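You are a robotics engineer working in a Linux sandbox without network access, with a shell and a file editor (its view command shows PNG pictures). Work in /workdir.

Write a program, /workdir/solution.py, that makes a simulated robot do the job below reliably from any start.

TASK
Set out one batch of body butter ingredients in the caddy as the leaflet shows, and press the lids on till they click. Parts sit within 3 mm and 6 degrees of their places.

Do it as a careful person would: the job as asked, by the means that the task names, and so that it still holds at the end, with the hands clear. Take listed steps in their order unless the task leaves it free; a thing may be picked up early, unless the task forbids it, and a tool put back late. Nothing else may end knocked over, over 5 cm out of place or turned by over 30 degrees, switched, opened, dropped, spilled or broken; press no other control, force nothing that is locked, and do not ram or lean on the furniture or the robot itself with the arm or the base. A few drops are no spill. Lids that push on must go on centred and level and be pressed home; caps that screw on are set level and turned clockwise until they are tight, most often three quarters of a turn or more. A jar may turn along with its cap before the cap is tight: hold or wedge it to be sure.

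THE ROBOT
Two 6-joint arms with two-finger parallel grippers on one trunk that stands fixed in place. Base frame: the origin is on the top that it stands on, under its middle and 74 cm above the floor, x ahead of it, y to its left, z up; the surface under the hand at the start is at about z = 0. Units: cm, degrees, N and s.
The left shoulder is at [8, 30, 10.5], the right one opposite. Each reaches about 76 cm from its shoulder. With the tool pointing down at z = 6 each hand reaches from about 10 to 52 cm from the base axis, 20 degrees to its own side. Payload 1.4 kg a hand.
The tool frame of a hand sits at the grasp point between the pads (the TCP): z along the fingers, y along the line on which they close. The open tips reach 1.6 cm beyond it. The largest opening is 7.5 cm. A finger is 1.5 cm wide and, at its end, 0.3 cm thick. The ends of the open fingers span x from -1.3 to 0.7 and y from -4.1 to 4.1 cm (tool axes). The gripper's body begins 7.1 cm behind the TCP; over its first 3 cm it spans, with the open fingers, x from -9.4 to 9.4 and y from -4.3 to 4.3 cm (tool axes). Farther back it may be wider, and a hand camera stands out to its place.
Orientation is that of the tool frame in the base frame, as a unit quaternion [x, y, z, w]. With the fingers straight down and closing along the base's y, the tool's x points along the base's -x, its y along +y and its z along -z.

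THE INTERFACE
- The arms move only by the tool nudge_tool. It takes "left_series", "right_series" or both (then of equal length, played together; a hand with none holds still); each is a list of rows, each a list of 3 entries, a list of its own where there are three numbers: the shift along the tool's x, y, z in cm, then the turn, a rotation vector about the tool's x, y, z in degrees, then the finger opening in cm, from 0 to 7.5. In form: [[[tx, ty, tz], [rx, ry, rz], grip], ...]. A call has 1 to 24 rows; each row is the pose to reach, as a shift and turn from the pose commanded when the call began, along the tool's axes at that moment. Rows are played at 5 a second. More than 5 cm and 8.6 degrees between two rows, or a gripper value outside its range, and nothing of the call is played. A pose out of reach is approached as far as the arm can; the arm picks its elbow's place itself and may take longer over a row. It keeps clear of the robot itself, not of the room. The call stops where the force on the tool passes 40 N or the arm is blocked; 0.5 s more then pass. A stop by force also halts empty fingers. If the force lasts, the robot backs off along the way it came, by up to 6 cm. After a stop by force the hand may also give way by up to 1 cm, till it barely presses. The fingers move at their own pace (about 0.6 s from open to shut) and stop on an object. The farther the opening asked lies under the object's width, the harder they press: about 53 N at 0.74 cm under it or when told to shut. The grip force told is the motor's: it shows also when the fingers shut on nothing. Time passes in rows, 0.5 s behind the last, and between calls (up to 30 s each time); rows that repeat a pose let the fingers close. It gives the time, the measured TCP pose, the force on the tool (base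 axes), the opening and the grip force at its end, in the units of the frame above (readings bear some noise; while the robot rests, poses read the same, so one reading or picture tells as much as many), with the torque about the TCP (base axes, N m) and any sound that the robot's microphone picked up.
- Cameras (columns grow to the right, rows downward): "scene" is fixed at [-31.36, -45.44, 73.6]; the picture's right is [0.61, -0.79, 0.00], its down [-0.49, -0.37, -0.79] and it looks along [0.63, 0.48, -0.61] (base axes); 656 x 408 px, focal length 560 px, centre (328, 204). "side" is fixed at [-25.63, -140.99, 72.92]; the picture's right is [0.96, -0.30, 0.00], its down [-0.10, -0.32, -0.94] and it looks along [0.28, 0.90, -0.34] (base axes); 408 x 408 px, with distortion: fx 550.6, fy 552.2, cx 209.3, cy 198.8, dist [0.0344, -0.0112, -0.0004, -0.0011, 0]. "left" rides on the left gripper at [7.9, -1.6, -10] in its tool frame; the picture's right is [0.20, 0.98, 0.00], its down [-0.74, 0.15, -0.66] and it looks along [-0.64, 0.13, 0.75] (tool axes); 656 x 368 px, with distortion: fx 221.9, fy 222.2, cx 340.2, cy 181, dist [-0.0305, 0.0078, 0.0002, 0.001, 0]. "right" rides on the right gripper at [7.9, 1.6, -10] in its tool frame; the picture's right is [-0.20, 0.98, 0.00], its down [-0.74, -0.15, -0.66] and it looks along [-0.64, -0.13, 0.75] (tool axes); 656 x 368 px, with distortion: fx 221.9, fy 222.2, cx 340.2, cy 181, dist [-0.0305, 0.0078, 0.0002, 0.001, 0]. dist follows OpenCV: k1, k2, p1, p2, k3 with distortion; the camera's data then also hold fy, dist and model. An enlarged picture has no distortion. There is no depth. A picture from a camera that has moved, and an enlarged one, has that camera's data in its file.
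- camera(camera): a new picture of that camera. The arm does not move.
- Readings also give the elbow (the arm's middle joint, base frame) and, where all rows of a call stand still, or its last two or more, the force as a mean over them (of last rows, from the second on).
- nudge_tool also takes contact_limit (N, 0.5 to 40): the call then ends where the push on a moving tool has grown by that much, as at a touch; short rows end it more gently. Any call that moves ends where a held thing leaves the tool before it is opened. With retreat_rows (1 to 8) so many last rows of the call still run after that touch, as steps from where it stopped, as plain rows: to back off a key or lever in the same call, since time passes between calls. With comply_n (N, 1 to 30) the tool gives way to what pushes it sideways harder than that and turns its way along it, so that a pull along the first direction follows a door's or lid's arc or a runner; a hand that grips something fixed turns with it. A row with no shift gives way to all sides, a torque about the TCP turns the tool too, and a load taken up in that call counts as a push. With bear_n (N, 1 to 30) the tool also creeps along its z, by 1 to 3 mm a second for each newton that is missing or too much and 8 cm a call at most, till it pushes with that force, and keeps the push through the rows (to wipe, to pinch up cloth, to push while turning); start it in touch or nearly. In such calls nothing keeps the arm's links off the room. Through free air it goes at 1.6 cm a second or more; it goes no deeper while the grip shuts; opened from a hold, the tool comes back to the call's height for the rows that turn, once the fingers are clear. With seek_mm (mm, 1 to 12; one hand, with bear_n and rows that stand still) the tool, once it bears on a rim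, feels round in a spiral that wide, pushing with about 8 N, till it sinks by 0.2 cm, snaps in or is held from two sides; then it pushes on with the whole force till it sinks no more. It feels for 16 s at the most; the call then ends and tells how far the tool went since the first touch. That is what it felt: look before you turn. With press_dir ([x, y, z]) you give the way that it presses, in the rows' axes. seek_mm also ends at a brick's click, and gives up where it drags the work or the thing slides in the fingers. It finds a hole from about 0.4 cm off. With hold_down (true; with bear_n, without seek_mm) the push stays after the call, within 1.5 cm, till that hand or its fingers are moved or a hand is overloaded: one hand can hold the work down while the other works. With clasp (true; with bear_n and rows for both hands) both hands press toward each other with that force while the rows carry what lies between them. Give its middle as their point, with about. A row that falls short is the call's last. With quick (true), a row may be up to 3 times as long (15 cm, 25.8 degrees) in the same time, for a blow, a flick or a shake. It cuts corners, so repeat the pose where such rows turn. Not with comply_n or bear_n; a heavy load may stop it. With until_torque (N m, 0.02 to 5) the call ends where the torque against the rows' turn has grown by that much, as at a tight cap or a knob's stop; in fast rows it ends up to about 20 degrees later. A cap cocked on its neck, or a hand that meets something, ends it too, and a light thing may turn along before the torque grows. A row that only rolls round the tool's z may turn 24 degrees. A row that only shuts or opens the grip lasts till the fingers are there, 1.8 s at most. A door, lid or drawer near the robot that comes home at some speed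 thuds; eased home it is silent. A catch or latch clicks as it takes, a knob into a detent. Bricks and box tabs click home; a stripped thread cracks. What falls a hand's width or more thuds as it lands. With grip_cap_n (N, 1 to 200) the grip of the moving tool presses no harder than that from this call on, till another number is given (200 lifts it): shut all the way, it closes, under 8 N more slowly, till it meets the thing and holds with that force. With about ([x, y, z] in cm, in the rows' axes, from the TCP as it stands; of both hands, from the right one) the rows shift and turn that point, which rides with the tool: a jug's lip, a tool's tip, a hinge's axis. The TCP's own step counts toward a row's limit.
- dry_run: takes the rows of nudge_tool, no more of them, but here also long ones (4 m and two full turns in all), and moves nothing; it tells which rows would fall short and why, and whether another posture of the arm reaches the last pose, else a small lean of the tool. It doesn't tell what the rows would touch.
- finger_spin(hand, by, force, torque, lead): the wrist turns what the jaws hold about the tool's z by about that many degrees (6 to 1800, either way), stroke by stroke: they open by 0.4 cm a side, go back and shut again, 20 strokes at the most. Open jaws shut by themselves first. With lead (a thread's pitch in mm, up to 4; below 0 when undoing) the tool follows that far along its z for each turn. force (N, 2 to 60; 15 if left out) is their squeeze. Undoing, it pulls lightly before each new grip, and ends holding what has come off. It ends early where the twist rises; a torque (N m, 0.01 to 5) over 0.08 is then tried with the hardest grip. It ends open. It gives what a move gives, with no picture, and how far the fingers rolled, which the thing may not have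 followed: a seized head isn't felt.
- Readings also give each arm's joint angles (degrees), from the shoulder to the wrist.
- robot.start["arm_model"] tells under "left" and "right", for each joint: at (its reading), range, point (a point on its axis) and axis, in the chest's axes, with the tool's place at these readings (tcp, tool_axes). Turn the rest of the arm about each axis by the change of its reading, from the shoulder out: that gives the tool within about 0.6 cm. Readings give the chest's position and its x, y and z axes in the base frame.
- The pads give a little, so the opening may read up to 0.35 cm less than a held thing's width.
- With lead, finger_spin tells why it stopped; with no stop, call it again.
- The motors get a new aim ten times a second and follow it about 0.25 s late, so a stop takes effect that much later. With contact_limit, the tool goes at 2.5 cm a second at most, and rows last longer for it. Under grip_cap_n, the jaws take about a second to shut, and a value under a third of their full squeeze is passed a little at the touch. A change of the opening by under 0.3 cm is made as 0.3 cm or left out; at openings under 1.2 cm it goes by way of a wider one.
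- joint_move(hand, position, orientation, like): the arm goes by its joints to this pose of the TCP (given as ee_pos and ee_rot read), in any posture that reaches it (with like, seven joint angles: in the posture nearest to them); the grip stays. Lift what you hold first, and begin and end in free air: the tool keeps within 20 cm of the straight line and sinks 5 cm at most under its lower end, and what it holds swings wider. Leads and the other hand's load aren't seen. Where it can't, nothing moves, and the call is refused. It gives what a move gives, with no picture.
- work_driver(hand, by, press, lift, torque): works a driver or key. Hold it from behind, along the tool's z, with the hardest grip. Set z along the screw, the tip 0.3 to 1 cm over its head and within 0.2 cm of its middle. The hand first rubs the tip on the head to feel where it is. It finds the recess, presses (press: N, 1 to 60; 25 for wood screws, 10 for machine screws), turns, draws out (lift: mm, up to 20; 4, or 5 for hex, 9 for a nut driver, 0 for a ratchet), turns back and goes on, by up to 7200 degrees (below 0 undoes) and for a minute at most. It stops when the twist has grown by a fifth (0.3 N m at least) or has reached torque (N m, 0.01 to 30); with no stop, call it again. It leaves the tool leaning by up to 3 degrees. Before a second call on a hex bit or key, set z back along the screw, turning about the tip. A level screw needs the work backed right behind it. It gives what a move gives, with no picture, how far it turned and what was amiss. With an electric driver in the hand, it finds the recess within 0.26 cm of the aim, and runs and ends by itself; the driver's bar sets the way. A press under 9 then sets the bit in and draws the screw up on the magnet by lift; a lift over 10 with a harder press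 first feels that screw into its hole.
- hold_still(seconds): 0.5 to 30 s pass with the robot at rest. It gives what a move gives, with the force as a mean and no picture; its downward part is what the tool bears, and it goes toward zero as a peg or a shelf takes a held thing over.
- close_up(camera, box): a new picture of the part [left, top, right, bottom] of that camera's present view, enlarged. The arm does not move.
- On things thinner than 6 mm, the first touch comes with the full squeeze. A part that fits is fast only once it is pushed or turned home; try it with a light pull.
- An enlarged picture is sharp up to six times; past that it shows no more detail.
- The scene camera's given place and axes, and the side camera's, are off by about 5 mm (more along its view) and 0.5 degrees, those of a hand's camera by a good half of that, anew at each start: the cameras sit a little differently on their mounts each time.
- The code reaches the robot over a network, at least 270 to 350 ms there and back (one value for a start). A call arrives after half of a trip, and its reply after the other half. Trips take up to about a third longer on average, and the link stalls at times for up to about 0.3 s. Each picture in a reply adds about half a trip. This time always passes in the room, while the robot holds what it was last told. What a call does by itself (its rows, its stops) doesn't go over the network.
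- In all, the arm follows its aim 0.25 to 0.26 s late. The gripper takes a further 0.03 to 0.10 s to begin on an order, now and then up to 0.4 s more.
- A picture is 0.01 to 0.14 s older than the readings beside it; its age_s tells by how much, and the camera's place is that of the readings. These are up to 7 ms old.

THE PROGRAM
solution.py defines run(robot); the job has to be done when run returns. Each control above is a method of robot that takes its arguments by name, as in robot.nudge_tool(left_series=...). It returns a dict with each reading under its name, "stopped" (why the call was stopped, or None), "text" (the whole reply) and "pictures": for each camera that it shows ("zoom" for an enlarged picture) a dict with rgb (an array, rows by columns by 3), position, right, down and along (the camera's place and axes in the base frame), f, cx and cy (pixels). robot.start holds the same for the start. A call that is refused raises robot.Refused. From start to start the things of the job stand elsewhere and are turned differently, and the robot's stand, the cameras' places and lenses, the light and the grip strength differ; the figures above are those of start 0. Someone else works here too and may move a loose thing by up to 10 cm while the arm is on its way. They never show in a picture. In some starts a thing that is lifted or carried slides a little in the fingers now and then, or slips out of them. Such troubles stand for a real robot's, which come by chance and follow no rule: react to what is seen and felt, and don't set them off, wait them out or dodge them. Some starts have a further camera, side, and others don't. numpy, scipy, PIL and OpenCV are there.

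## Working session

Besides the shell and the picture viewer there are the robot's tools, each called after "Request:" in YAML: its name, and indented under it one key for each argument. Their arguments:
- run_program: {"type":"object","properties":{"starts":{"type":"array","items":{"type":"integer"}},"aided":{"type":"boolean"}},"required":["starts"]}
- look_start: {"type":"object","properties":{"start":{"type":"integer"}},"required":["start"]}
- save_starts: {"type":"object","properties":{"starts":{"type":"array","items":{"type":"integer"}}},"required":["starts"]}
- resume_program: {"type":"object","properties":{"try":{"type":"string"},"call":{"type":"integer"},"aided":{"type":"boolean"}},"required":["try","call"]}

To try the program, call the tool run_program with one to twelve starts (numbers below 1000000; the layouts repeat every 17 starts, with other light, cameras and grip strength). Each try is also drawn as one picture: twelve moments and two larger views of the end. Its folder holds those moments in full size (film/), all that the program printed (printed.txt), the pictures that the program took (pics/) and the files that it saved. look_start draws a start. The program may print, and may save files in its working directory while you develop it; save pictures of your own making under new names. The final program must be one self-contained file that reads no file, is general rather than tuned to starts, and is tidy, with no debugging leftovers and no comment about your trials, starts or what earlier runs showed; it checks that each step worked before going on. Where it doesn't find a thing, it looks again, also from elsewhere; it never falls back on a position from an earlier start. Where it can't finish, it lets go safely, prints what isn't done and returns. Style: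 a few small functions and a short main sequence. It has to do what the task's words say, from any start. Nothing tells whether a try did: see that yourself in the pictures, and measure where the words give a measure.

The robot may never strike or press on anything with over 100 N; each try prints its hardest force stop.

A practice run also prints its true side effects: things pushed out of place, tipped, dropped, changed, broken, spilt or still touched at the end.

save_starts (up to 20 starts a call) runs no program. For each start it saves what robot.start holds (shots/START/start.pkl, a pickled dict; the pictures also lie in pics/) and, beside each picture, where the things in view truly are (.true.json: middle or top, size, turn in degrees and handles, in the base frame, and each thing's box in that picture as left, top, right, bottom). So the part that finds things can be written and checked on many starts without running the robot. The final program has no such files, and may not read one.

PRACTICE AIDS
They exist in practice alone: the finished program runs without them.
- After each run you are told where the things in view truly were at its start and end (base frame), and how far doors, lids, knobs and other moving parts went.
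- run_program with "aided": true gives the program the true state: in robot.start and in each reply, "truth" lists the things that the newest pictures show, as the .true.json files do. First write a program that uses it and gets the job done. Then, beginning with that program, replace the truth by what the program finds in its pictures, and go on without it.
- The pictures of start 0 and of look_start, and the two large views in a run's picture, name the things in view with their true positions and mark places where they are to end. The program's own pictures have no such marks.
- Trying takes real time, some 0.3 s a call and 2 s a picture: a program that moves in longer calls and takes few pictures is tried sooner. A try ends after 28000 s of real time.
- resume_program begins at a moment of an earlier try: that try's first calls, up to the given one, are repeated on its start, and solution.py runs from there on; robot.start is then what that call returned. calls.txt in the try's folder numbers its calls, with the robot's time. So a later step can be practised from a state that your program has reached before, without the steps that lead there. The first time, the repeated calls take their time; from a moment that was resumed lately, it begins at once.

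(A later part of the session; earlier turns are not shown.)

Request:
run_program:
  starts: [208,227,219,221,205,212,215,225,244]
  aided: true

```text
start 208: the program ran to its end; ended at 1419 s after 714 calls; force stops 0; side effects: none; picture: runs/021_start208/film.png
truly, at the start (base frame, cm): ingredient caddy middle [35.6, 29.0, 2.3], turned -90.0 degrees; small glass pot middle [44.5, 8.6, 2.9], turned -157.0 degrees; small glass pot middle [33.6, 9.5, 2.9], turned -90.0 degrees; small glass pot middle [15.4, 6.3, 2.6], turned -56.0 degrees; beeswax disc middle [43.8, 63.1, 1.3], turned -23.0 degrees; shea butter disc middle [44.1, 49.0, 1.8], turned -90.0 degrees; shea butter disc middle [30.6, 55.9, 1.8], turned -177.0 degrees; coconut oil disc middle [10.5, 50.7, 0.8], turned 179.0 degrees; coconut oil disc middle [28.7, 49.4, 1.8], turned -93.0 degrees; lavender vial middle [13.1, 20.3, 1.5], turned -88.0 degrees; tea tree vial middle [12.7, 15.5, 1.5], turned 85.0 degrees; pot lid middle [45.6, -4.7, 1.5], turned -58.0 degrees; pot lid middle [35.2, -1.9, 1.7], turned -76.0 degrees; pot lid middle [26.7, 6.4, 1.7], turned -174.0 degrees; guest towel middle [29.6, -20.3, 1.9], its own corners [[24.0, -9.4, 0.3], [22.4, -23.2, 1.9], [18.6, -31.2, 0.7], [31.4, -10.6, 5.0]], 33% lying open; clove vial middle [21.6, 37.5, 4.5], turned -90.0 degrees
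truly, at the end (base frame, cm): ingredient caddy middle [35.6, 29.0, 2.3], turned -90.0 degrees; small glass pot middle [39.3, 29.1, 4.1], turned -130.0 degrees; small glass pot middle [39.2, 37.3, 4.1], turned -50.0 degrees; small glass pot middle [39.3, 20.9, 4.1], turned -45.0 degrees; beeswax disc middle [39.1, 37.3, 3.4], turned -90.0 degrees; shea butter disc middle [39.3, 29.1, 4.9], turned -112.0 degrees; shea butter disc middle [39.3, 29.2, 3.4], turned 132.0 degrees; coconut oil disc middle [39.2, 20.9, 3.4], turned 79.0 degrees; coconut oil disc middle [39.2, 21.0, 4.9], turned -133.0 degrees; lavender vial middle [31.3, 38.5, 5.7], turned 1.0 degrees; tea tree vial middle [31.3, 19.5, 5.7], turned -3.0 degrees; pot lid middle [39.3, 29.1, 5.8], turned 1.0 degrees; pot lid middle [39.2, 37.3, 5.8], turned -26.0 degrees; pot lid middle [39.3, 20.9, 5.8], turned -155.0 degrees; clove vial middle [21.6, 37.5, 4.5], turned -90.0 degrees; green prep board middle [32.6, 29.0, 0.5], turned -90.0 degrees
Looking again, as the pot is not where it was.
Looking again, as something is in the way.
Looking again, as the arm was stopped on its way.
The batch is set out and the lids have clicked.

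start 227: the program ran to its end; ended at 1105 s after 616 calls; force stops 0; side effects: none; picture: runs/021_start227/film.png
truly, at the start (base frame, cm): ingredient caddy middle [35.6, -1.0, 2.3], turned -90.0 degrees; small glass pot middle [45.6, -18.2, 2.9], turned 90.0 degrees; small glass pot middle [33.6, -18.5, 2.9], turned 176.0 degrees; small glass pot middle [24.1, -22.9, 2.9], turned 127.0 degrees; beeswax disc middle [29.1, 19.0, 1.8], turned -90.0 degrees; shea butter disc middle [46.4, 3.6, 1.8], turned 174.0 degrees; shea butter disc middle [29.1, 31.0, 1.8], turned 8.0 degrees; coconut oil disc middle [8.4, 15.3, 0.8], turned 86.0 degrees; coconut oil disc middle [31.3, 25.1, 1.8], turned -53.0 degrees; lavender vial middle [10.8, -13.6, 1.5], turned 89.0 degrees; tea tree vial middle [22.0, -12.9, 4.5], turned 39.0 degrees; pot lid middle [46.3, -34.5, 1.4], turned 43.0 degrees; pot lid middle [32.6, -26.4, 1.7], turned 12.0 degrees; pot lid middle [16.5, -33.7, 1.3], turned -150.0 degrees; cocoa butter disc middle [44.1, 26.5, 1.8], turned -90.0 degrees; cocoa butter disc middle [36.6, 19.0, 1.8], turned -90.0 degrees
truly, at the end (base frame, cm): ingredient caddy middle [35.6, -1.0, 2.3], turned -90.0 degrees; small glass pot middle [39.3, -0.9, 4.1], turned 128.0 degrees; small glass pot middle [39.3, 7.3, 4.1], turned -164.0 degrees; small glass pot middle [39.3, -9.2, 4.1], turned 145.0 degrees; beeswax disc middle [39.4, 7.4, 3.4], turned -104.0 degrees; shea butter disc middle [39.2, -0.7, 4.9], turned 168.0 degrees; shea butter disc middle [39.2, -0.8, 3.4], turned -64.0 degrees; coconut oil disc middle [39.2, -9.2, 3.4], turned 16.0 degrees; coconut oil disc middle [39.2, -9.2, 4.9], turned -94.0 degrees; lavender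 vial middle [31.3, 8.5, 5.7], turned -86.0 degrees; tea tree vial middle [31.4, -10.6, 5.7], turned 26.0 degrees; pot lid middle [39.3, 7.3, 5.8], turned 159.0 degrees; pot lid middle [39.3, -0.9, 5.8], turned 62.0 degrees; pot lid middle [39.3, -9.2, 5.8], turned -159.0 degrees; cocoa butter disc middle [36.6, 19.0, 1.8], turned -90.0 degrees; cocoa butter disc middle [44.1, 26.5, 1.8], turned -90.0 degrees
Looking again, as the pot is not where it was.
The batch is set out and the lids have clicked.

start 219: the program ran to its end; ended at 1167 s after 632 calls; force stops 0; side effects: none; picture: runs/021_start219/film.png
truly, at the start (base frame, cm): ingredient caddy middle [35.6, 9.0, 2.3], turned -90.0 degrees; small glass pot middle [42.5, -9.4, 2.9], turned 39.0 degrees; small glass pot middle [33.6, -10.5, 2.9], turned -90.0 degrees; small glass pot middle [10.4, -8.1, 1.9], turned -176.0 degrees; beeswax disc middle [29.1, 29.0, 1.8], turned -90.0 degrees; shea butter disc middle [43.9, 27.5, 1.8], turned -102.0 degrees; shea butter disc middle [43.0, 43.0, 1.4], turned -103.0 degrees; coconut oil disc middle [16.0, 30.0, 1.5], turned 89.0 degrees; coconut oil disc middle [29.5, 37.8, 1.8], turned -2.0 degrees; lavender vial middle [20.8, -3.6, 4.5], turned -70.0 degrees; tea tree vial middle [21.6, 7.4, 4.5], turned -22.0 degrees; pot lid middle [48.4, -23.8, 1.3], turned -5.0 degrees; pot lid middle [40.5, -18.3, 1.7], turned -108.0 degrees; pot lid middle [28.5, -21.4, 1.7], turned 105.0 degrees; cocoa butter disc middle [36.6, 29.0, 1.8], turned -90.0 degrees; cocoa butter disc middle [44.1, 36.5, 1.8], turned -90.0 degrees
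truly, at the end (base frame, cm): ingredient caddy middle [35.6, 9.0, 2.3], turned -90.0 degrees; small glass pot middle [39.3, 0.7, 4.1], turned 49.0 degrees; small glass pot middle [39.3, 9.0, 4.1], turned -69.0 degrees; small glass pot middle [39.3, 17.1, 4.1], turned -105.0 degrees; beeswax disc middle [39.3, 17.1, 3.4], turned -110.0 degrees; shea butter disc middle [39.4, 9.1, 3.4], turned -126.0 degrees; shea butter disc middle [39.2, 8.9, 4.9], turned 157.0 degrees; coconut oil disc middle [39.4, 0.8, 4.9], turned 104.0 degrees; coconut oil disc middle [39.4, 0.8, 3.4], turned -68.0 degrees; lavender vial middle [31.5, 18.4, 5.7], turned -10.0 degrees; tea tree vial middle [31.4, -0.4, 5.7], turned -23.0 degrees; pot lid middle [39.3, 9.0, 5.8], turned 62.0 degrees; pot lid middle [39.3, 0.7, 5.9], turned -79.0 degrees; pot lid middle [39.3, 17.1, 5.8], turned 135.0 degrees; cocoa butter disc middle [36.6, 29.0, 1.8], turned -90.0 degrees; clove vial middle [21.6, 17.5, 4.5], turned -90.0 degrees
Looking again, as the pot is not where it was.
Looking again, as the arm was stopped on its way.
The batch is set out and the lids have clicked.

start 221: the program ran to its end; ended at 964 s after 559 calls; force stops 0; side effects: none; picture: runs/021_start221/film.png
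truly, at the start (base frame, cm): ingredient caddy middle [35.6, 19.0, 2.3], turned -90.0 degrees; small glass pot middle [45.2, -1.4, 2.9], turned -88.0 degrees; small glass pot middle [33.6, -0.5, 2.9], turned -90.0 degrees; small glass pot middle [9.7, -8.3, 1.9], turned -28.0 degrees; beeswax disc middle [38.1, 45.8, 1.8], turned 1.0 degrees; shea butter disc middle [44.1, 39.0, 1.8], turned -90.0 degrees; shea butter disc middle [28.9, 51.3, 1.8], turned -21.0 degrees; coconut oil disc middle [16.8, 41.8, 1.8], turned 47.0 degrees; coconut oil disc middle [31.9, 44.5, 1.8], turned -113.0 degrees; lavender vial middle [18.4, 5.9, 4.5], turned -25.0 degrees; tea tree vial middle [24.7, 19.4, 4.5], turned -176.0 degrees; pot lid middle [43.6, -13.9, 1.7], turned -103.0 degrees; pot lid middle [33.6, -9.3, 1.7], turned -90.0 degrees; pot lid middle [25.5, -0.5, 1.7], turned -29.0 degrees; cocoa butter disc middle [36.6, 39.0, 1.8], turned -90.0 degrees; guest towel middle [29.6, -30.3, 1.9], its own corners [[24.0, -19.4, 0.3], [22.4, -33.2, 1.9], [18.6, -41.2, 0.7], [31.4, -20.6, 5.0]], 33% lying open
truly, at the end (base frame, cm): ingredient caddy middle [35.6, 19.0, 2.3], turned -90.0 degrees; small glass pot middle [39.2, 19.0, 4.1], turned -46.0 degrees; small glass pot middle [39.3, 10.8, 4.1], turned -69.0 degrees; small glass pot middle [39.2, 27.2, 4.1], turned 52.0 degrees; beeswax disc middle [39.1, 27.2, 3.4], turned -29.0 degrees; shea butter disc middle [39.0, 18.9, 4.9], turned -123.0 degrees; shea butter disc middle [39.1, 19.0, 3.4], turned -79.0 degrees; coconut oil disc middle [39.3, 10.9, 4.9], turned -64.0 degrees; coconut oil disc middle [39.4, 10.8, 3.4], turned -179.0 degrees; lavender vial middle [31.3, 28.4, 5.7], turned 24.0 degrees;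 tea tree vial middle [31.3, 9.5, 5.7], turned -156.0 degrees; pot lid middle [39.3, 10.8, 5.8], turned -67.0 degrees; pot lid middle [39.2, 19.0, 5.8], turned -79.0 degrees; pot lid middle [39.2, 27.2, 5.8], turned 52.0 degrees; clove vial middle [21.6, 27.5, 4.5], turned -90.0 degrees; guest towel middle [29.6, -30.3, 1.9], its own corners [[24.0, -19.4, 0.3], [22.4, -33.2, 1.9], [18.6, -41.2, 0.7], [31.4, -20.6, 5.0]], 33% lying open
Looking again, as the coconut oil is not in the hand.
The batch is set out and the lids have clicked.

start 205: the program ran to its end; ended at 1072 s after 589 calls; force stops 0; side effects: none; picture: runs/021_start205/film.png
truly, at the start (base frame, cm): ingredient caddy middle [35.6, -1.0, 2.3], turned -90.0 degrees; small glass pot middle [42.6, -20.5, 2.9], turned -90.0 degrees; small glass pot middle [33.6, -20.5, 2.9], turned -90.0 degrees; small glass pot middle [15.7, -22.5, 2.7], turned 86.0 degrees; beeswax disc middle [29.0, 16.2, 1.8], turned -139.0 degrees; shea butter disc middle [44.1, 19.0, 1.8], turned -90.0 degrees; shea butter disc middle [29.1, 26.5, 1.8], turned -90.0 degrees; coconut oil disc middle [15.4, 18.6, 1.4], turned -114.0 degrees; coconut oil disc middle [36.7, 28.1, 1.8], turned 22.0 degrees; lavender vial middle [17.2, -12.8, 4.5], turned -122.0 degrees; tea tree vial middle [25.3, 0.0, 4.5], turned 124.0 degrees; pot lid middle [49.0, -31.0, 1.5], turned 13.0 degrees; pot lid middle [39.3, -31.1, 1.7], turned -58.0 degrees; pot lid middle [24.5, -31.2, 1.7], turned -111.0 degrees; cocoa butter disc middle [44.1, 26.5, 1.8], turned -90.0 degrees; cocoa butter disc middle [36.6, 19.0, 1.8], turned -90.0 degrees
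truly, at the end (base frame, cm): ingredient caddy middle [35.6, -1.0, 2.3], turned -90.0 degrees; small glass pot middle [39.2, -9.1, 4.1], turned -54.0 degrees; small glass pot middle [39.3, -1.1, 4.1], turned -60.0 degrees; small glass pot middle [39.3, 7.2, 4.1], turned -113.0 degrees; beeswax disc middle [39.5, 7.2, 3.4], turned -146.0 degrees; shea butter disc middle [39.3, -1.1, 4.9], turned -132.0 degrees; shea butter disc middle [39.2, -1.1, 3.4], turned -128.0 degrees; coconut oil disc middle [39.2, -9.2, 4.9], turned 130.0 degrees; coconut oil disc middle [39.4, -9.0, 3.4], turned -12.0 degrees; lavender vial middle [31.5, 8.6, 5.7], turned -72.0 degrees; tea tree vial middle [31.5, -10.6, 5.7], turned 114.0 degrees; pot lid middle [39.3, 7.2, 5.8], turned 66.0 degrees; pot lid middle [39.3, -1.1, 5.8], turned -7.0 degrees; pot lid middle [39.2, -9.1, 5.8], turned -41.0 degrees; cocoa butter disc middle [36.6, 19.0, 1.8], turned -90.0 degrees; cocoa butter disc middle [44.1, 26.5, 1.8], turned -90.0 degrees
Looking again, as the pot is not in the hand.
The batch is set out and the lids have clicked.

start 212: the program ran to its end; ended at 1315 s after 676 calls; force stops 0; side effects: none; picture: runs/021_start212/film.png
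truly, at the start (base frame, cm): ingredient caddy middle [35.6, -1.0, 2.3], turned -90.0 degrees; small glass pot middle [41.9, -18.9, 2.9], turned -156.0 degrees; small glass pot middle [32.0, -18.5, 2.9], turned -18.0 degrees; small glass pot middle [24.0, -25.0, 2.9], turned -94.0 degrees; beeswax disc middle [29.1, 19.0, 1.8], turned -90.0 degrees; shea butter disc middle [44.7, 17.2, 1.8], turned -40.0 degrees; shea butter disc middle [29.1, 26.5, 1.8], turned -90.0 degrees; coconut oil disc middle [20.0, 19.5, 1.8], turned 24.0 degrees; coconut oil disc middle [36.6, 31.3, 1.8], turned -93.0 degrees; lavender vial middle [10.9, -14.9, 3.5], turned -106.0 degrees; tea tree vial middle [9.9, -5.1, 3.5], turned 95.0 degrees; pot lid middle [47.3, -29.8, 1.7], turned -84.0 degrees; pot lid middle [38.6, -28.8, 1.7], turned 55.0 degrees; pot lid middle [16.7, -33.0, 1.4], turned 135.0 degrees; cocoa butter disc middle [44.1, 26.5, 1.8], turned -90.0 degrees; cocoa butter disc middle [36.6, 19.0, 1.8], turned -90.0 degrees
truly, at the end (base frame, cm): ingredient caddy middle [35.6, -1.0, 2.3], turned -90.0 degrees; small glass pot middle [39.3, -1.1, 4.1], turned -130.0 degrees; small glass pot middle [39.3, 7.2, 4.1], turned 21.0 degrees; small glass pot middle [39.4, -9.2, 4.1], turned -38.0 degrees; beeswax disc middle [39.2, 7.1, 3.4], turned -100.0 degrees; shea butter disc middle [39.4, -1.0, 3.4], turned -57.0 degrees; shea butter disc middle [39.3, -1.0, 4.9], turned -151.0 degrees; coconut oil disc middle [39.3, -9.1, 4.9], turned -17.0 degrees; coconut oil disc middle [36.6, 31.3, 1.8], turned -93.0 degrees; lavender vial middle [31.4, 8.6, 5.7], turned -57.0 degrees; tea tree vial middle [31.3, -10.5, 5.7], turned 45.0 degrees; pot lid middle [39.3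, 7.2, 5.8], turned -24.0 degrees; pot lid middle [39.3, -1.1, 5.8], turned 105.0 degrees; pot lid middle [39.4, -9.2, 5.8], turned 34.0 degrees; cocoa butter disc middle [44.1, 26.5, 1.8], turned -90.0 degrees; guest towel middle [29.6, -50.3, 1.9], its own corners [[24.0, -39.4, 0.3], [22.4, -53.2, 1.9], [18.6, -61.2, 0.7], [31.4, -40.6, 5.0]], 33% lying open
Looking again, as the arm was stopped on its way.
Looking again, as the shea butter is not where it was.
Looking again, as the fingers do not get round the lid.
The batch is set out and the lids have clicked.

start 215: the program ran to its end; ended at 1033 s after 555 calls; force stops 0; side effects: none; picture: runs/021_start215/film.png
truly, at the start (base frame, cm): ingredient caddy middle [35.6, -1.0, 2.3], turned -90.0 degrees; small glass pot middle [42.6, -20.5, 2.9], turned -90.0 degrees; small glass pot middle [34.7, -20.3, 2.9], turned 83.0 degrees; small glass pot middle [24.6, -20.5, 2.9], turned -90.0 degrees; beeswax disc middle [29.1, 19.0, 1.8], turned -90.0 degrees; shea butter disc middle [44.1, 19.0, 1.8], turned -90.0 degrees; shea butter disc middle [28.5, 28.3, 1.8], turned -59.0 degrees; coconut oil disc middle [8.6, 11.2, 0.8], turned -126.0 degrees; coconut oil disc middle [37.6, 33.1, 1.4], turned -68.0 degrees; lavender vial middle [10.8, -8.5, 3.5], turned 71.0 degrees; tea tree vial middle [19.9, -11.0, 4.5], turned -59.0 degrees; pot lid middle [48.2, -31.9, 1.5], turned -161.0 degrees; pot lid middle [33.6, -29.3, 1.7], turned -90.0 degrees; pot lid middle [22.7, -32.1, 1.7], turned 0.0 degrees; cocoa butter disc middle [44.1, 26.5, 1.8], turned -90.0 degrees; cocoa butter disc middle [36.6, 19.0, 1.8], turned -90.0 degrees
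truly, at the end (base frame, cm): ingredient caddy middle [35.6, -1.0, 2.3], turned -90.0 degrees; small glass pot middle [39.3, 7.2, 4.1], turned -51.0 degrees; small glass pot middle [39.3, -0.9, 4.1], turned 115.0 degrees; small glass pot middle [39.3, -9.2, 4.1], turned -110.0 degrees; beeswax disc middle [39.2, 7.1, 3.4], turned -111.0 degrees; shea butter disc middle [39.3, -0.9, 4.9], turned -120.0 degrees; shea butter disc middle [39.4, -1.0, 3.4], turned -106.0 degrees; coconut oil disc middle [39.2, -9.0, 4.9], turned -142.0 degrees; coconut oil disc middle [39.2, -9.3, 3.4], turned 177.0 degrees; lavender vial middle [31.4, 8.6, 5.7], turned 120.0 degrees; tea tree vial middle [31.4, -10.6, 5.7], turned -79.0 degrees; pot lid middle [39.3, 7.2, 5.8], turned -83.0 degrees; pot lid middle [39.3, -0.9, 5.8], turned -30.0 degrees; pot lid middle [39.3, -9.2, 5.8], turned 98.0 degrees; cocoa butter disc middle [36.6, 19.0, 1.8], turned -90.0 degrees; cocoa butter disc middle [44.1, 26.5, 1.8], turned -90.0 degrees
Looking again, as the coconut oil is not where it was.
The batch is set out and the lids have clicked.

start 225: the program ran to its end; ended at 1040 s after 567 calls; force stops 0; side effects: none; picture: runs/021_start225/film.png
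truly, at the start (base frame, cm): ingredient caddy middle [35.6, 29.0, 2.3], turned -90.0 degrees; small glass pot middle [44.5, 8.6, 2.9], turned -157.0 degrees; small glass pot middle [33.6, 9.5, 2.9], turned -90.0 degrees; small glass pot middle [15.4, 6.3, 2.6], turned -56.0 degrees; beeswax disc middle [43.8, 63.1, 1.3], turned -23.0 degrees; shea butter disc middle [44.1, 49.0, 1.8], turned -90.0 degrees; shea butter disc middle [30.6, 55.9, 1.8], turned -177.0 degrees; coconut oil disc middle [10.5, 50.7, 0.8], turned 179.0 degrees; coconut oil disc middle [28.7, 49.4, 1.8], turned -93.0 degrees; lavender vial middle [13.1, 20.3, 1.5], turned -88.0 degrees; tea tree vial middle [12.7, 15.5, 1.5], turned 85.0 degrees; pot lid middle [45.6, -4.7, 1.5], turned -58.0 degrees; pot lid middle [35.2, -1.9, 1.7], turned -76.0 degrees; pot lid middle [26.7, 6.4, 1.7], turned -174.0 degrees; guest towel middle [29.6, -20.3, 1.9], its own corners [[24.0, -9.4, 0.3], [22.4, -23.2, 1.9], [18.6, -31.2, 0.7], [31.4, -10.6, 5.0]], 33% lying open; clove vial middle [21.6, 37.5, 4.5], turned -90.0 degrees
truly, at the end (base frame, cm): ingredient caddy middle [35.6, 29.0, 2.3], turned -90.0 degrees; small glass pot middle [39.3, 20.8, 4.1], turned -147.0 degrees; small glass pot middle [39.3, 37.1, 4.1], turned -62.0 degrees; small glass pot middle [39.3, 29.0, 4.1], turned 107.0 degrees; beeswax disc middle [39.1, 37.2, 3.4], turned -73.0 degrees; shea butter disc middle [39.3, 28.9, 4.9], turned -110.0 degrees; shea butter disc middle [39.2, 29.1, 3.4], turned 132.0 degrees; coconut oil disc middle [39.2, 20.7, 3.4], turned 79.0 degrees; coconut oil disc middle [39.2, 20.8, 4.9], turned -134.0 degrees; lavender vial middle [31.3, 38.5, 5.7], turned -49.0 degrees; tea tree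 vial middle [31.5, 19.6, 5.7], turned -29.0 degrees; pot lid middle [39.3, 29.0, 5.8], turned -14.0 degrees; pot lid middle [39.3, 20.8, 5.8], turned -67.0 degrees; pot lid middle [39.3, 37.1, 5.8], turned -127.0 degrees; clove vial middle [21.6, 37.5, 4.5], turned -90.0 degrees; green prep board middle [32.6, 29.0, 0.5], turned -90.0 degrees
The batch is set out and the lids have clicked.

start 244: the program ran to its end; ended at 1016 s after 555 calls; force stops 0; side effects: none; picture: runs/021_start244/film.png
truly, at the start (base frame, cm): ingredient caddy middle [35.6, -1.0, 2.3], turned -90.0 degrees; small glass pot middle [45.6, -18.2, 2.9], turned 90.0 degrees; small glass pot middle [33.6, -18.5, 2.9], turned 176.0 degrees; small glass pot middle [24.1, -22.9, 2.9], turned 127.0 degrees; beeswax disc middle [29.1, 19.0, 1.8], turned -90.0 degrees; shea butter disc middle [46.4, 3.6, 1.8], turned 174.0 degrees; shea butter disc middle [29.1, 31.0, 1.8], turned 8.0 degrees; coconut oil disc middle [8.4, 15.3, 0.8], turned 86.0 degrees; coconut oil disc middle [31.3, 25.1, 1.8], turned -53.0 degrees; lavender vial middle [10.8, -13.6, 1.5], turned 89.0 degrees; tea tree vial middle [22.0, -12.9, 4.5], turned 39.0 degrees; pot lid middle [46.3, -34.5, 1.4], turned 43.0 degrees; pot lid middle [32.6, -26.4, 1.7], turned 12.0 degrees; pot lid middle [16.5, -33.7, 1.3], turned -150.0 degrees; cocoa butter disc middle [44.1, 26.5, 1.8], turned -90.0 degrees; cocoa butter disc middle [36.6, 19.0, 1.8], turned -90.0 degrees
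truly, at the end (base frame, cm): ingredient caddy middle [35.6, -1.0, 2.3], turned -90.0 degrees; small glass pot middle [39.3, -0.9, 4.1], turned 128.0 degrees; small glass pot middle [39.3, 7.1, 4.1], turned -163.0 degrees; small glass pot middle [39.3, -9.2, 4.1], turned 148.0 degrees; beeswax disc middle [39.3, 7.2, 3.4], turned -106.0 degrees; shea butter disc middle [39.2, -1.1, 4.9], turned -180.0 degrees; shea butter disc middle [39.2, -1.1, 3.4], turned -60.0 degrees; coconut oil disc middle [39.4, -9.3, 3.4], turned 17.0 degrees; coconut oil disc middle [39.3, -9.2, 4.9], turned -93.0 degrees; lavender vial middle [31.3, 8.4, 5.7], turned -85.0 degrees; tea tree vial middle [31.5, -10.5, 5.7], turned 30.0 degrees; pot lid middle [39.3, 7.1, 5.8], turned 163.0 degrees; pot lid middle [39.3, -0.9, 5.8], turned 62.0 degrees; pot lid middle [39.3, -9.2, 5.8], turned -157.0 degrees; cocoa butter disc middle [36.6, 19.0, 1.8], turned -90.0 degrees; cocoa butter disc middle [44.1, 26.5, 1.8], turned -90.0 degrees
The batch is set out and the lids have clicked.
```

```bash
cd /workdir/dev; awk '/PLAN coconut/{c++} c>=1' /workdir/runs/021_start212/log.txt | cut -c1-250 | head -70 | grep -v "caddy share"
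```

```text
[316 636s] PLAN coconut oil [36.59 19.11  1.84] left lean 30 cost 1.2 -> [ 8.2  3.6 -0.1]
[318 640s]    sight/inspect coconut oil 0.76 [36.74 19.11  1.76] moved [ 0.15 -0.   -0.08] 3deg err [  0.14 -12.19  -0.04] tilt 0/0
[320 647s]   lower done [36.22 19.24  5.67] open 5.2 0.1517994901628812
[321 647s]    sight/pick coconut oil 0.69 [36.74 18.82  1.64] moved [-0.   -0.29 -0.12] 1deg err [  0.14 -12.48  -0.16] tilt 1/0
[324 652s]    settle 3 calls [-0.01 -0.06 -0.11]
[325 655s]   lower done [36.28 18.97  3.3 ] open 5.2 0.13613814005100291
[328 659s]    sight/see_load coconut oil 0.54 [36.83 18.91  5.79] moved [ 0.06  0.05 -0.  ] 1deg err [  0.23 -12.39   3.99] tilt 1/0
[328 659s]   pick done [36.27 19.05  7.23] open 3.51 
[331 663s]    sight/see_seated pot 0.68 [39.27 -9.57  4.35] moved [-0.03 -0.07  0.06] 0deg err [ 0.07 -0.27  0.25] tilt 1/0
[332 663s]    sight/see_load coconut oil 0.49 [36.87 -6.43 13.46] moved [ 0.05  0.   -0.01] 0deg err [ 16.87 -25.93  11.66] tilt 1/0
[334 669s]   lower done [38.72 -9.1   8.68] open 3.51 0.5650603729625508
[336 669s]    sight/see_load coconut oil 0.53 [39.07 -9.43  7.23] moved [0.01 0.09 0.02] 1deg err [ 19.07 -28.93   5.43] tilt 1/0
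[341 680s]    settle 5 calls [-0.06  0.09  0.07]
[341 680s]   align done [38.83 -8.99  9.05] open 3.51 
[342 681s]   insert done [38.8  -9.21  8.19] open 3.51 
[344 684s]   let_go done [38.99 -9.2  12.29] open 4.6 
[346 684s]    sight/see_seated coconut oil 0.44 [39.24 -9.49  3.55] moved [-0.15  0.21  0.13] 1deg err [ 19.24 -28.99   1.75] tilt 1/0
[346 684s] PLAN coconut oil [20.08 19.57  1.92] right lean 30 cost 1.3 -> [8.2 3.6 1.4]
[350 698s]    sight/inspect coconut oil 0.86 [19.88 19.74  2.53] moved [-0.21  0.17  0.61] 3deg err [-0.12  0.24  0.73] tilt 2/0
[352 704s]   lower done [19.76 19.4   6.61] open 5.12 0.1567199231834266
[353 704s]    sight/pick coconut oil 0.83 [19.8  19.8   2.57] moved [-0.08  0.06  0.04] 0deg err [-0.2   0.3   0.77] tilt 2/0
[357 712s]    settle 4 calls [ 0.   -0.06  0.02]
[358 714s]   lower done [19.49 19.35  4.21] open 5.12 0.20352672688391568
[361 719s]    sight/see_load coconut oil 0.38 [19.79 19.59  6.17] moved [-0.06 -0.17  0.09] 1deg err [-0.31  0.09  0.97] tilt 0/1
[361 719s]   pick done [19.67 19.24  7.5 ] open 3.51 
[364 723s]    sight/see_seated pot 0.63 [39.29 -9.19  4.15] moved [-0.06 -0.12  0.07] 0deg err [0.09 0.11 0.05] tilt 1/0
[365 723s]    sight/see_load coconut oil 0.46 [ 36.03 -11.71  13.01] moved [ 0.1   0.01 -0.06] 2deg err [ 0.03 -0.01  0.11] tilt 2/1
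[367 730s]   lower done [38.88 -9.23  8.96] open 3.51 0.2145179697022734
[369 730s]    sight/see_load coconut oil 0.42 [39.33 -8.99  7.52] moved [ 0.08  0.03 -0.03] 0deg err [0.03 0.21 0.02] tilt 0/1
[374 740s]    settle 5 calls [-0.01  0.01 -0.04]
[374 740s]   align done [38.79 -9.25  8.66] open 3.51 
[375 742s]   insert done [38.78 -9.23  7.88] open 3.51 
[377 745s]   let_go done [38.88 -9.24 11.64] open 4.63 
[379 745s]    sight/see_seated coconut oil 0.63 [39.14 -8.99  4.92] moved [-0.12  0.03  0.03] 1deg err [-0.06  0.21  0.02] tilt 1/0
[379 745s] PLAN lid [ 38.54 -28.97   1.75] right lean 20 cost 1.0 -> [0.  3.6 2.3]
[381 750s]    sight/inspect lid 0.59 [ 38.47 -28.87   1.55] moved [-0.07  0.1  -0.2 ] 2deg err [-0.13 -0.07 -0.15] tilt 1/0
[383 756s]   lower done [ 38.11 -28.76   5.57] open 6.81 0.10348655206027943
[384 756s]    sight/pick lid 0.64 [ 38.6  -28.79   1.51] moved [ 0.12  0.08 -0.17] 0deg err [-0.    0.01 -0.19] tilt 0/0
[386 759s]    settle 2 calls [-0.04 -0.06  0.09]
[387 762s]   lower done [ 38.17 -28.82   2.81] open 6.81 0.14947618518568115
[390 766s]    sight/see_load lid 0.46 [ 38.72 -28.76   5.46] moved [ 0.06 -0.01 -0.06] 1deg err [ 0.02  0.14 -0.14] tilt 0/0
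[390 766s]   pick done [ 38.23 -28.74   6.78] open 5.12 
[393 770s]    sight/see_seated pot 0.52 [39.2  -0.82  4.29] moved [0.06 0.01 0.08] 0deg err [-0.1   0.18  0.19] tilt 1/0
[394 770s]    sight/see_load lid 0.51 [37.21 -2.54 13.54] moved [ 0.03 -0.02 -0.  ] 1deg err [-0.09  0.16  0.04] tilt 1/1
[396 776s]   lower done [38.98 -1.11  8.86] open 5.12 0.1770546425559307
```

```bash
cd /workdir; ls runs | tail -30; grep -n -i -E "survey|PLAN" runs/021_start212/log.txt | cut -c1-700 | head -40
```

```text
017_start155
017_start156
018_start170
018_start171
018_start174
018_start185
019_start189
019_start193
019_start195
019_start198
020_start190
020_start192
020_start194
020_start196
020_start197
020_start199
020_start200
020_start201
020_start203
020_start206
020_start210
021_start205
021_start208
021_start212
021_start215
021_start219
021_start221
021_start225
021_start227
021_start244
1:[36 76s] survey caddy [35.65 -1.08] lid 0.57 [ 16.7 -33.1   1.3] 16; coconut oil 0.50 [36.7 31.3  1.9] 4; pot 0.49 [ 23.9 -25.1   2.9] 1; beeswax 0.49 [29.2 19.   1.8] 2; lid 0.49 [ 38.6 -29.    1.8] 3; clove 0.47 [21.6  7.5  4.6] 0; lid 0.47 [ 47.2 -30.1   1.7] 1; lavender 0.47 [ 10.9 -15.    3.5] 0; shea butter 0.47 [29.2 26.5  1.8] 2; pot 0.44 [ 32.  -18.6   2.9] 1; cocoa butter 0.44 [44.3 26.5  1.8] 2; tea tree 0.44 [10.1 -5.1  3.5] 1; cocoa butter 0.43 [36.7 19.   1.8] 0; pot 0.42 [ 41.9 -19.1   3. ] 1; shea butter 0.41 [44.8 17.1  1.8] 1; coconut oil 0.40 [20.1 19.5  1.9] 0
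2:[36 76s] PLAN pot [ 41.94 -19.05   2.96] right lean 20 cost 0.9 -> [0.  3.6 0.6]
24:[65 139s] PLAN pot [ 23.94 -25.15   2.94] right lean 10 cost 1.1 -> [8.2 3.6 0.6]
36:[117 252s] survey caddy [35.56 -1.06] lid 0.56 [ 16.7 -33.1   1.3] 16; shea butter 0.55 [29.1 26.5  1.8] 2; cocoa butter 0.53 [36.7 19.   1.8] 2; coconut oil 0.52 [36.7 31.3  1.9] 4; cocoa butter 0.51 [44.  26.4  1.8] 1; tea tree 0.50 [10.  -5.1  3.7] 2; lid 0.49 [ 47.3 -30.    1.7] 2; lid 0.47 [ 38.6 -29.    1.8] 2; beeswax 0.47 [29.2 19.1  1.8] 1; clove 0.46 [21.6  7.4  4.6] 1; coconut oil 0.45 [20.1 19.4  1.8] 1; pot 0.49 [ 24.4 -25.1   2.9] 1; shea butter 0.43 [44.7 17.2  1.9] 4; lavender 0.42 [ 10.9 -14.9   3.5] 1; pot 0.39 [ 31.8 -18.8   3. ] 3
37:[117 252s] PLAN pot [ 31.82 -18.75   3.01] right lean 30 cost 1.3 -> [-8.2  3.6  0.6]
66:[146 311s] PLAN pot [ 24.45 -25.13   2.93] right lean 20 cost 2.1 -> [8.2 3.6 0.6]
90:[174 359s] PLAN beeswax [29.18 19.1   1.78] left lean 20 cost 1.0 -> [-8.2  3.6 -0.1]
120:[211 421s] PLAN shea butter [29.11 26.49  1.82] left lean 20 cost 1.0 -> [ 0.   3.6 -0.1]
125:[254 518s] survey caddy [35.62 -0.99] shea butter 0.59 [22.1 27.7  1.8] 1; lid 0.50 [ 47.2 -30.    1.7] 1; cocoa butter 0.49 [44.1 26.5  1.8] 3; lid 0.49 [ 16.7 -33.1   1.3] 15; coconut oil 0.49 [36.5 31.3  1.9] 2; tea tree 0.48 [10.1 -5.2  3.6] 0; lid 0.47 [ 38.5 -29.    1.7] 2; coconut oil 0.46 [20.1 19.6  1.9] 1; coconut oil 0.45 [36.6 19.1  1.8] 3; shea butter 0.43 [44.6 17.3  1.8] 3; lavender 0.42 [ 10.9 -15.    3.5] 1; clove 0.37 [21.7  7.5  4.7] 0
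126:[254 518s] PLAN shea butter [44.64 17.32  1.84] left lean 20 cost 1.1 -> [ 0.   3.6 -0.1]
151:[286 585s] PLAN shea butter [22.08 27.68  1.78] left lean 20 cost 1.2 -> [0.  3.6 1.4]
178:[316 636s] PLAN coconut oil [36.59 19.11  1.84] left lean 30 cost 1.2 -> [ 8.2  3.6 -0.1]
208:[346 684s] PLAN coconut oil [20.08 19.57  1.92] right lean 30 cost 1.3 -> [8.2 3.6 1.4]
232:[379 745s] PLAN lid [ 38.54 -28.97   1.75] right lean 20 cost 1.0 -> [0.  3.6 2.3]
269:[426 829s] PLAN lid [ 47.24 -29.97   1.71] right lean 30 cost 1.4 -> [-8.2  3.6  2.3]
309:[473 918s] PLAN lid [ 16.68 -33.1    1.3 ] right lean -30 cost 4.7 -> [8.2 3.6 2.3]
318:[521 1028s] survey caddy [35.63 -1.03] cocoa butter 0.51 [44.1 26.4  1.8] 1; coconut oil 0.50 [36.6 31.3  1.8] 0; tea tree 0.47 [10.1 -5.1  3.6] 1; clove 0.44 [21.6  7.5  4.7] 0; lid 0.49 [ 16.7 -33.    1.4] 16; lavender 0.41 [ 10.9 -14.9   3.5] 1
319:[521 1028s] PLAN lid [ 16.68 -33.05   1.35] right lean -40 cost 5.5 -> [8.2 3.6 2.3]
384:[594 1167s] PLAN tea tree [10.07 -5.11  3.6 ] right lean 10 cost 0.9 -> [ 9.5 -4.2  2.2]
410:[622 1214s] PLAN lavender [ 10.9  -14.93   3.51] left lean 20 cost 0.9 -> [-9.5 -4.2  2.2]
```

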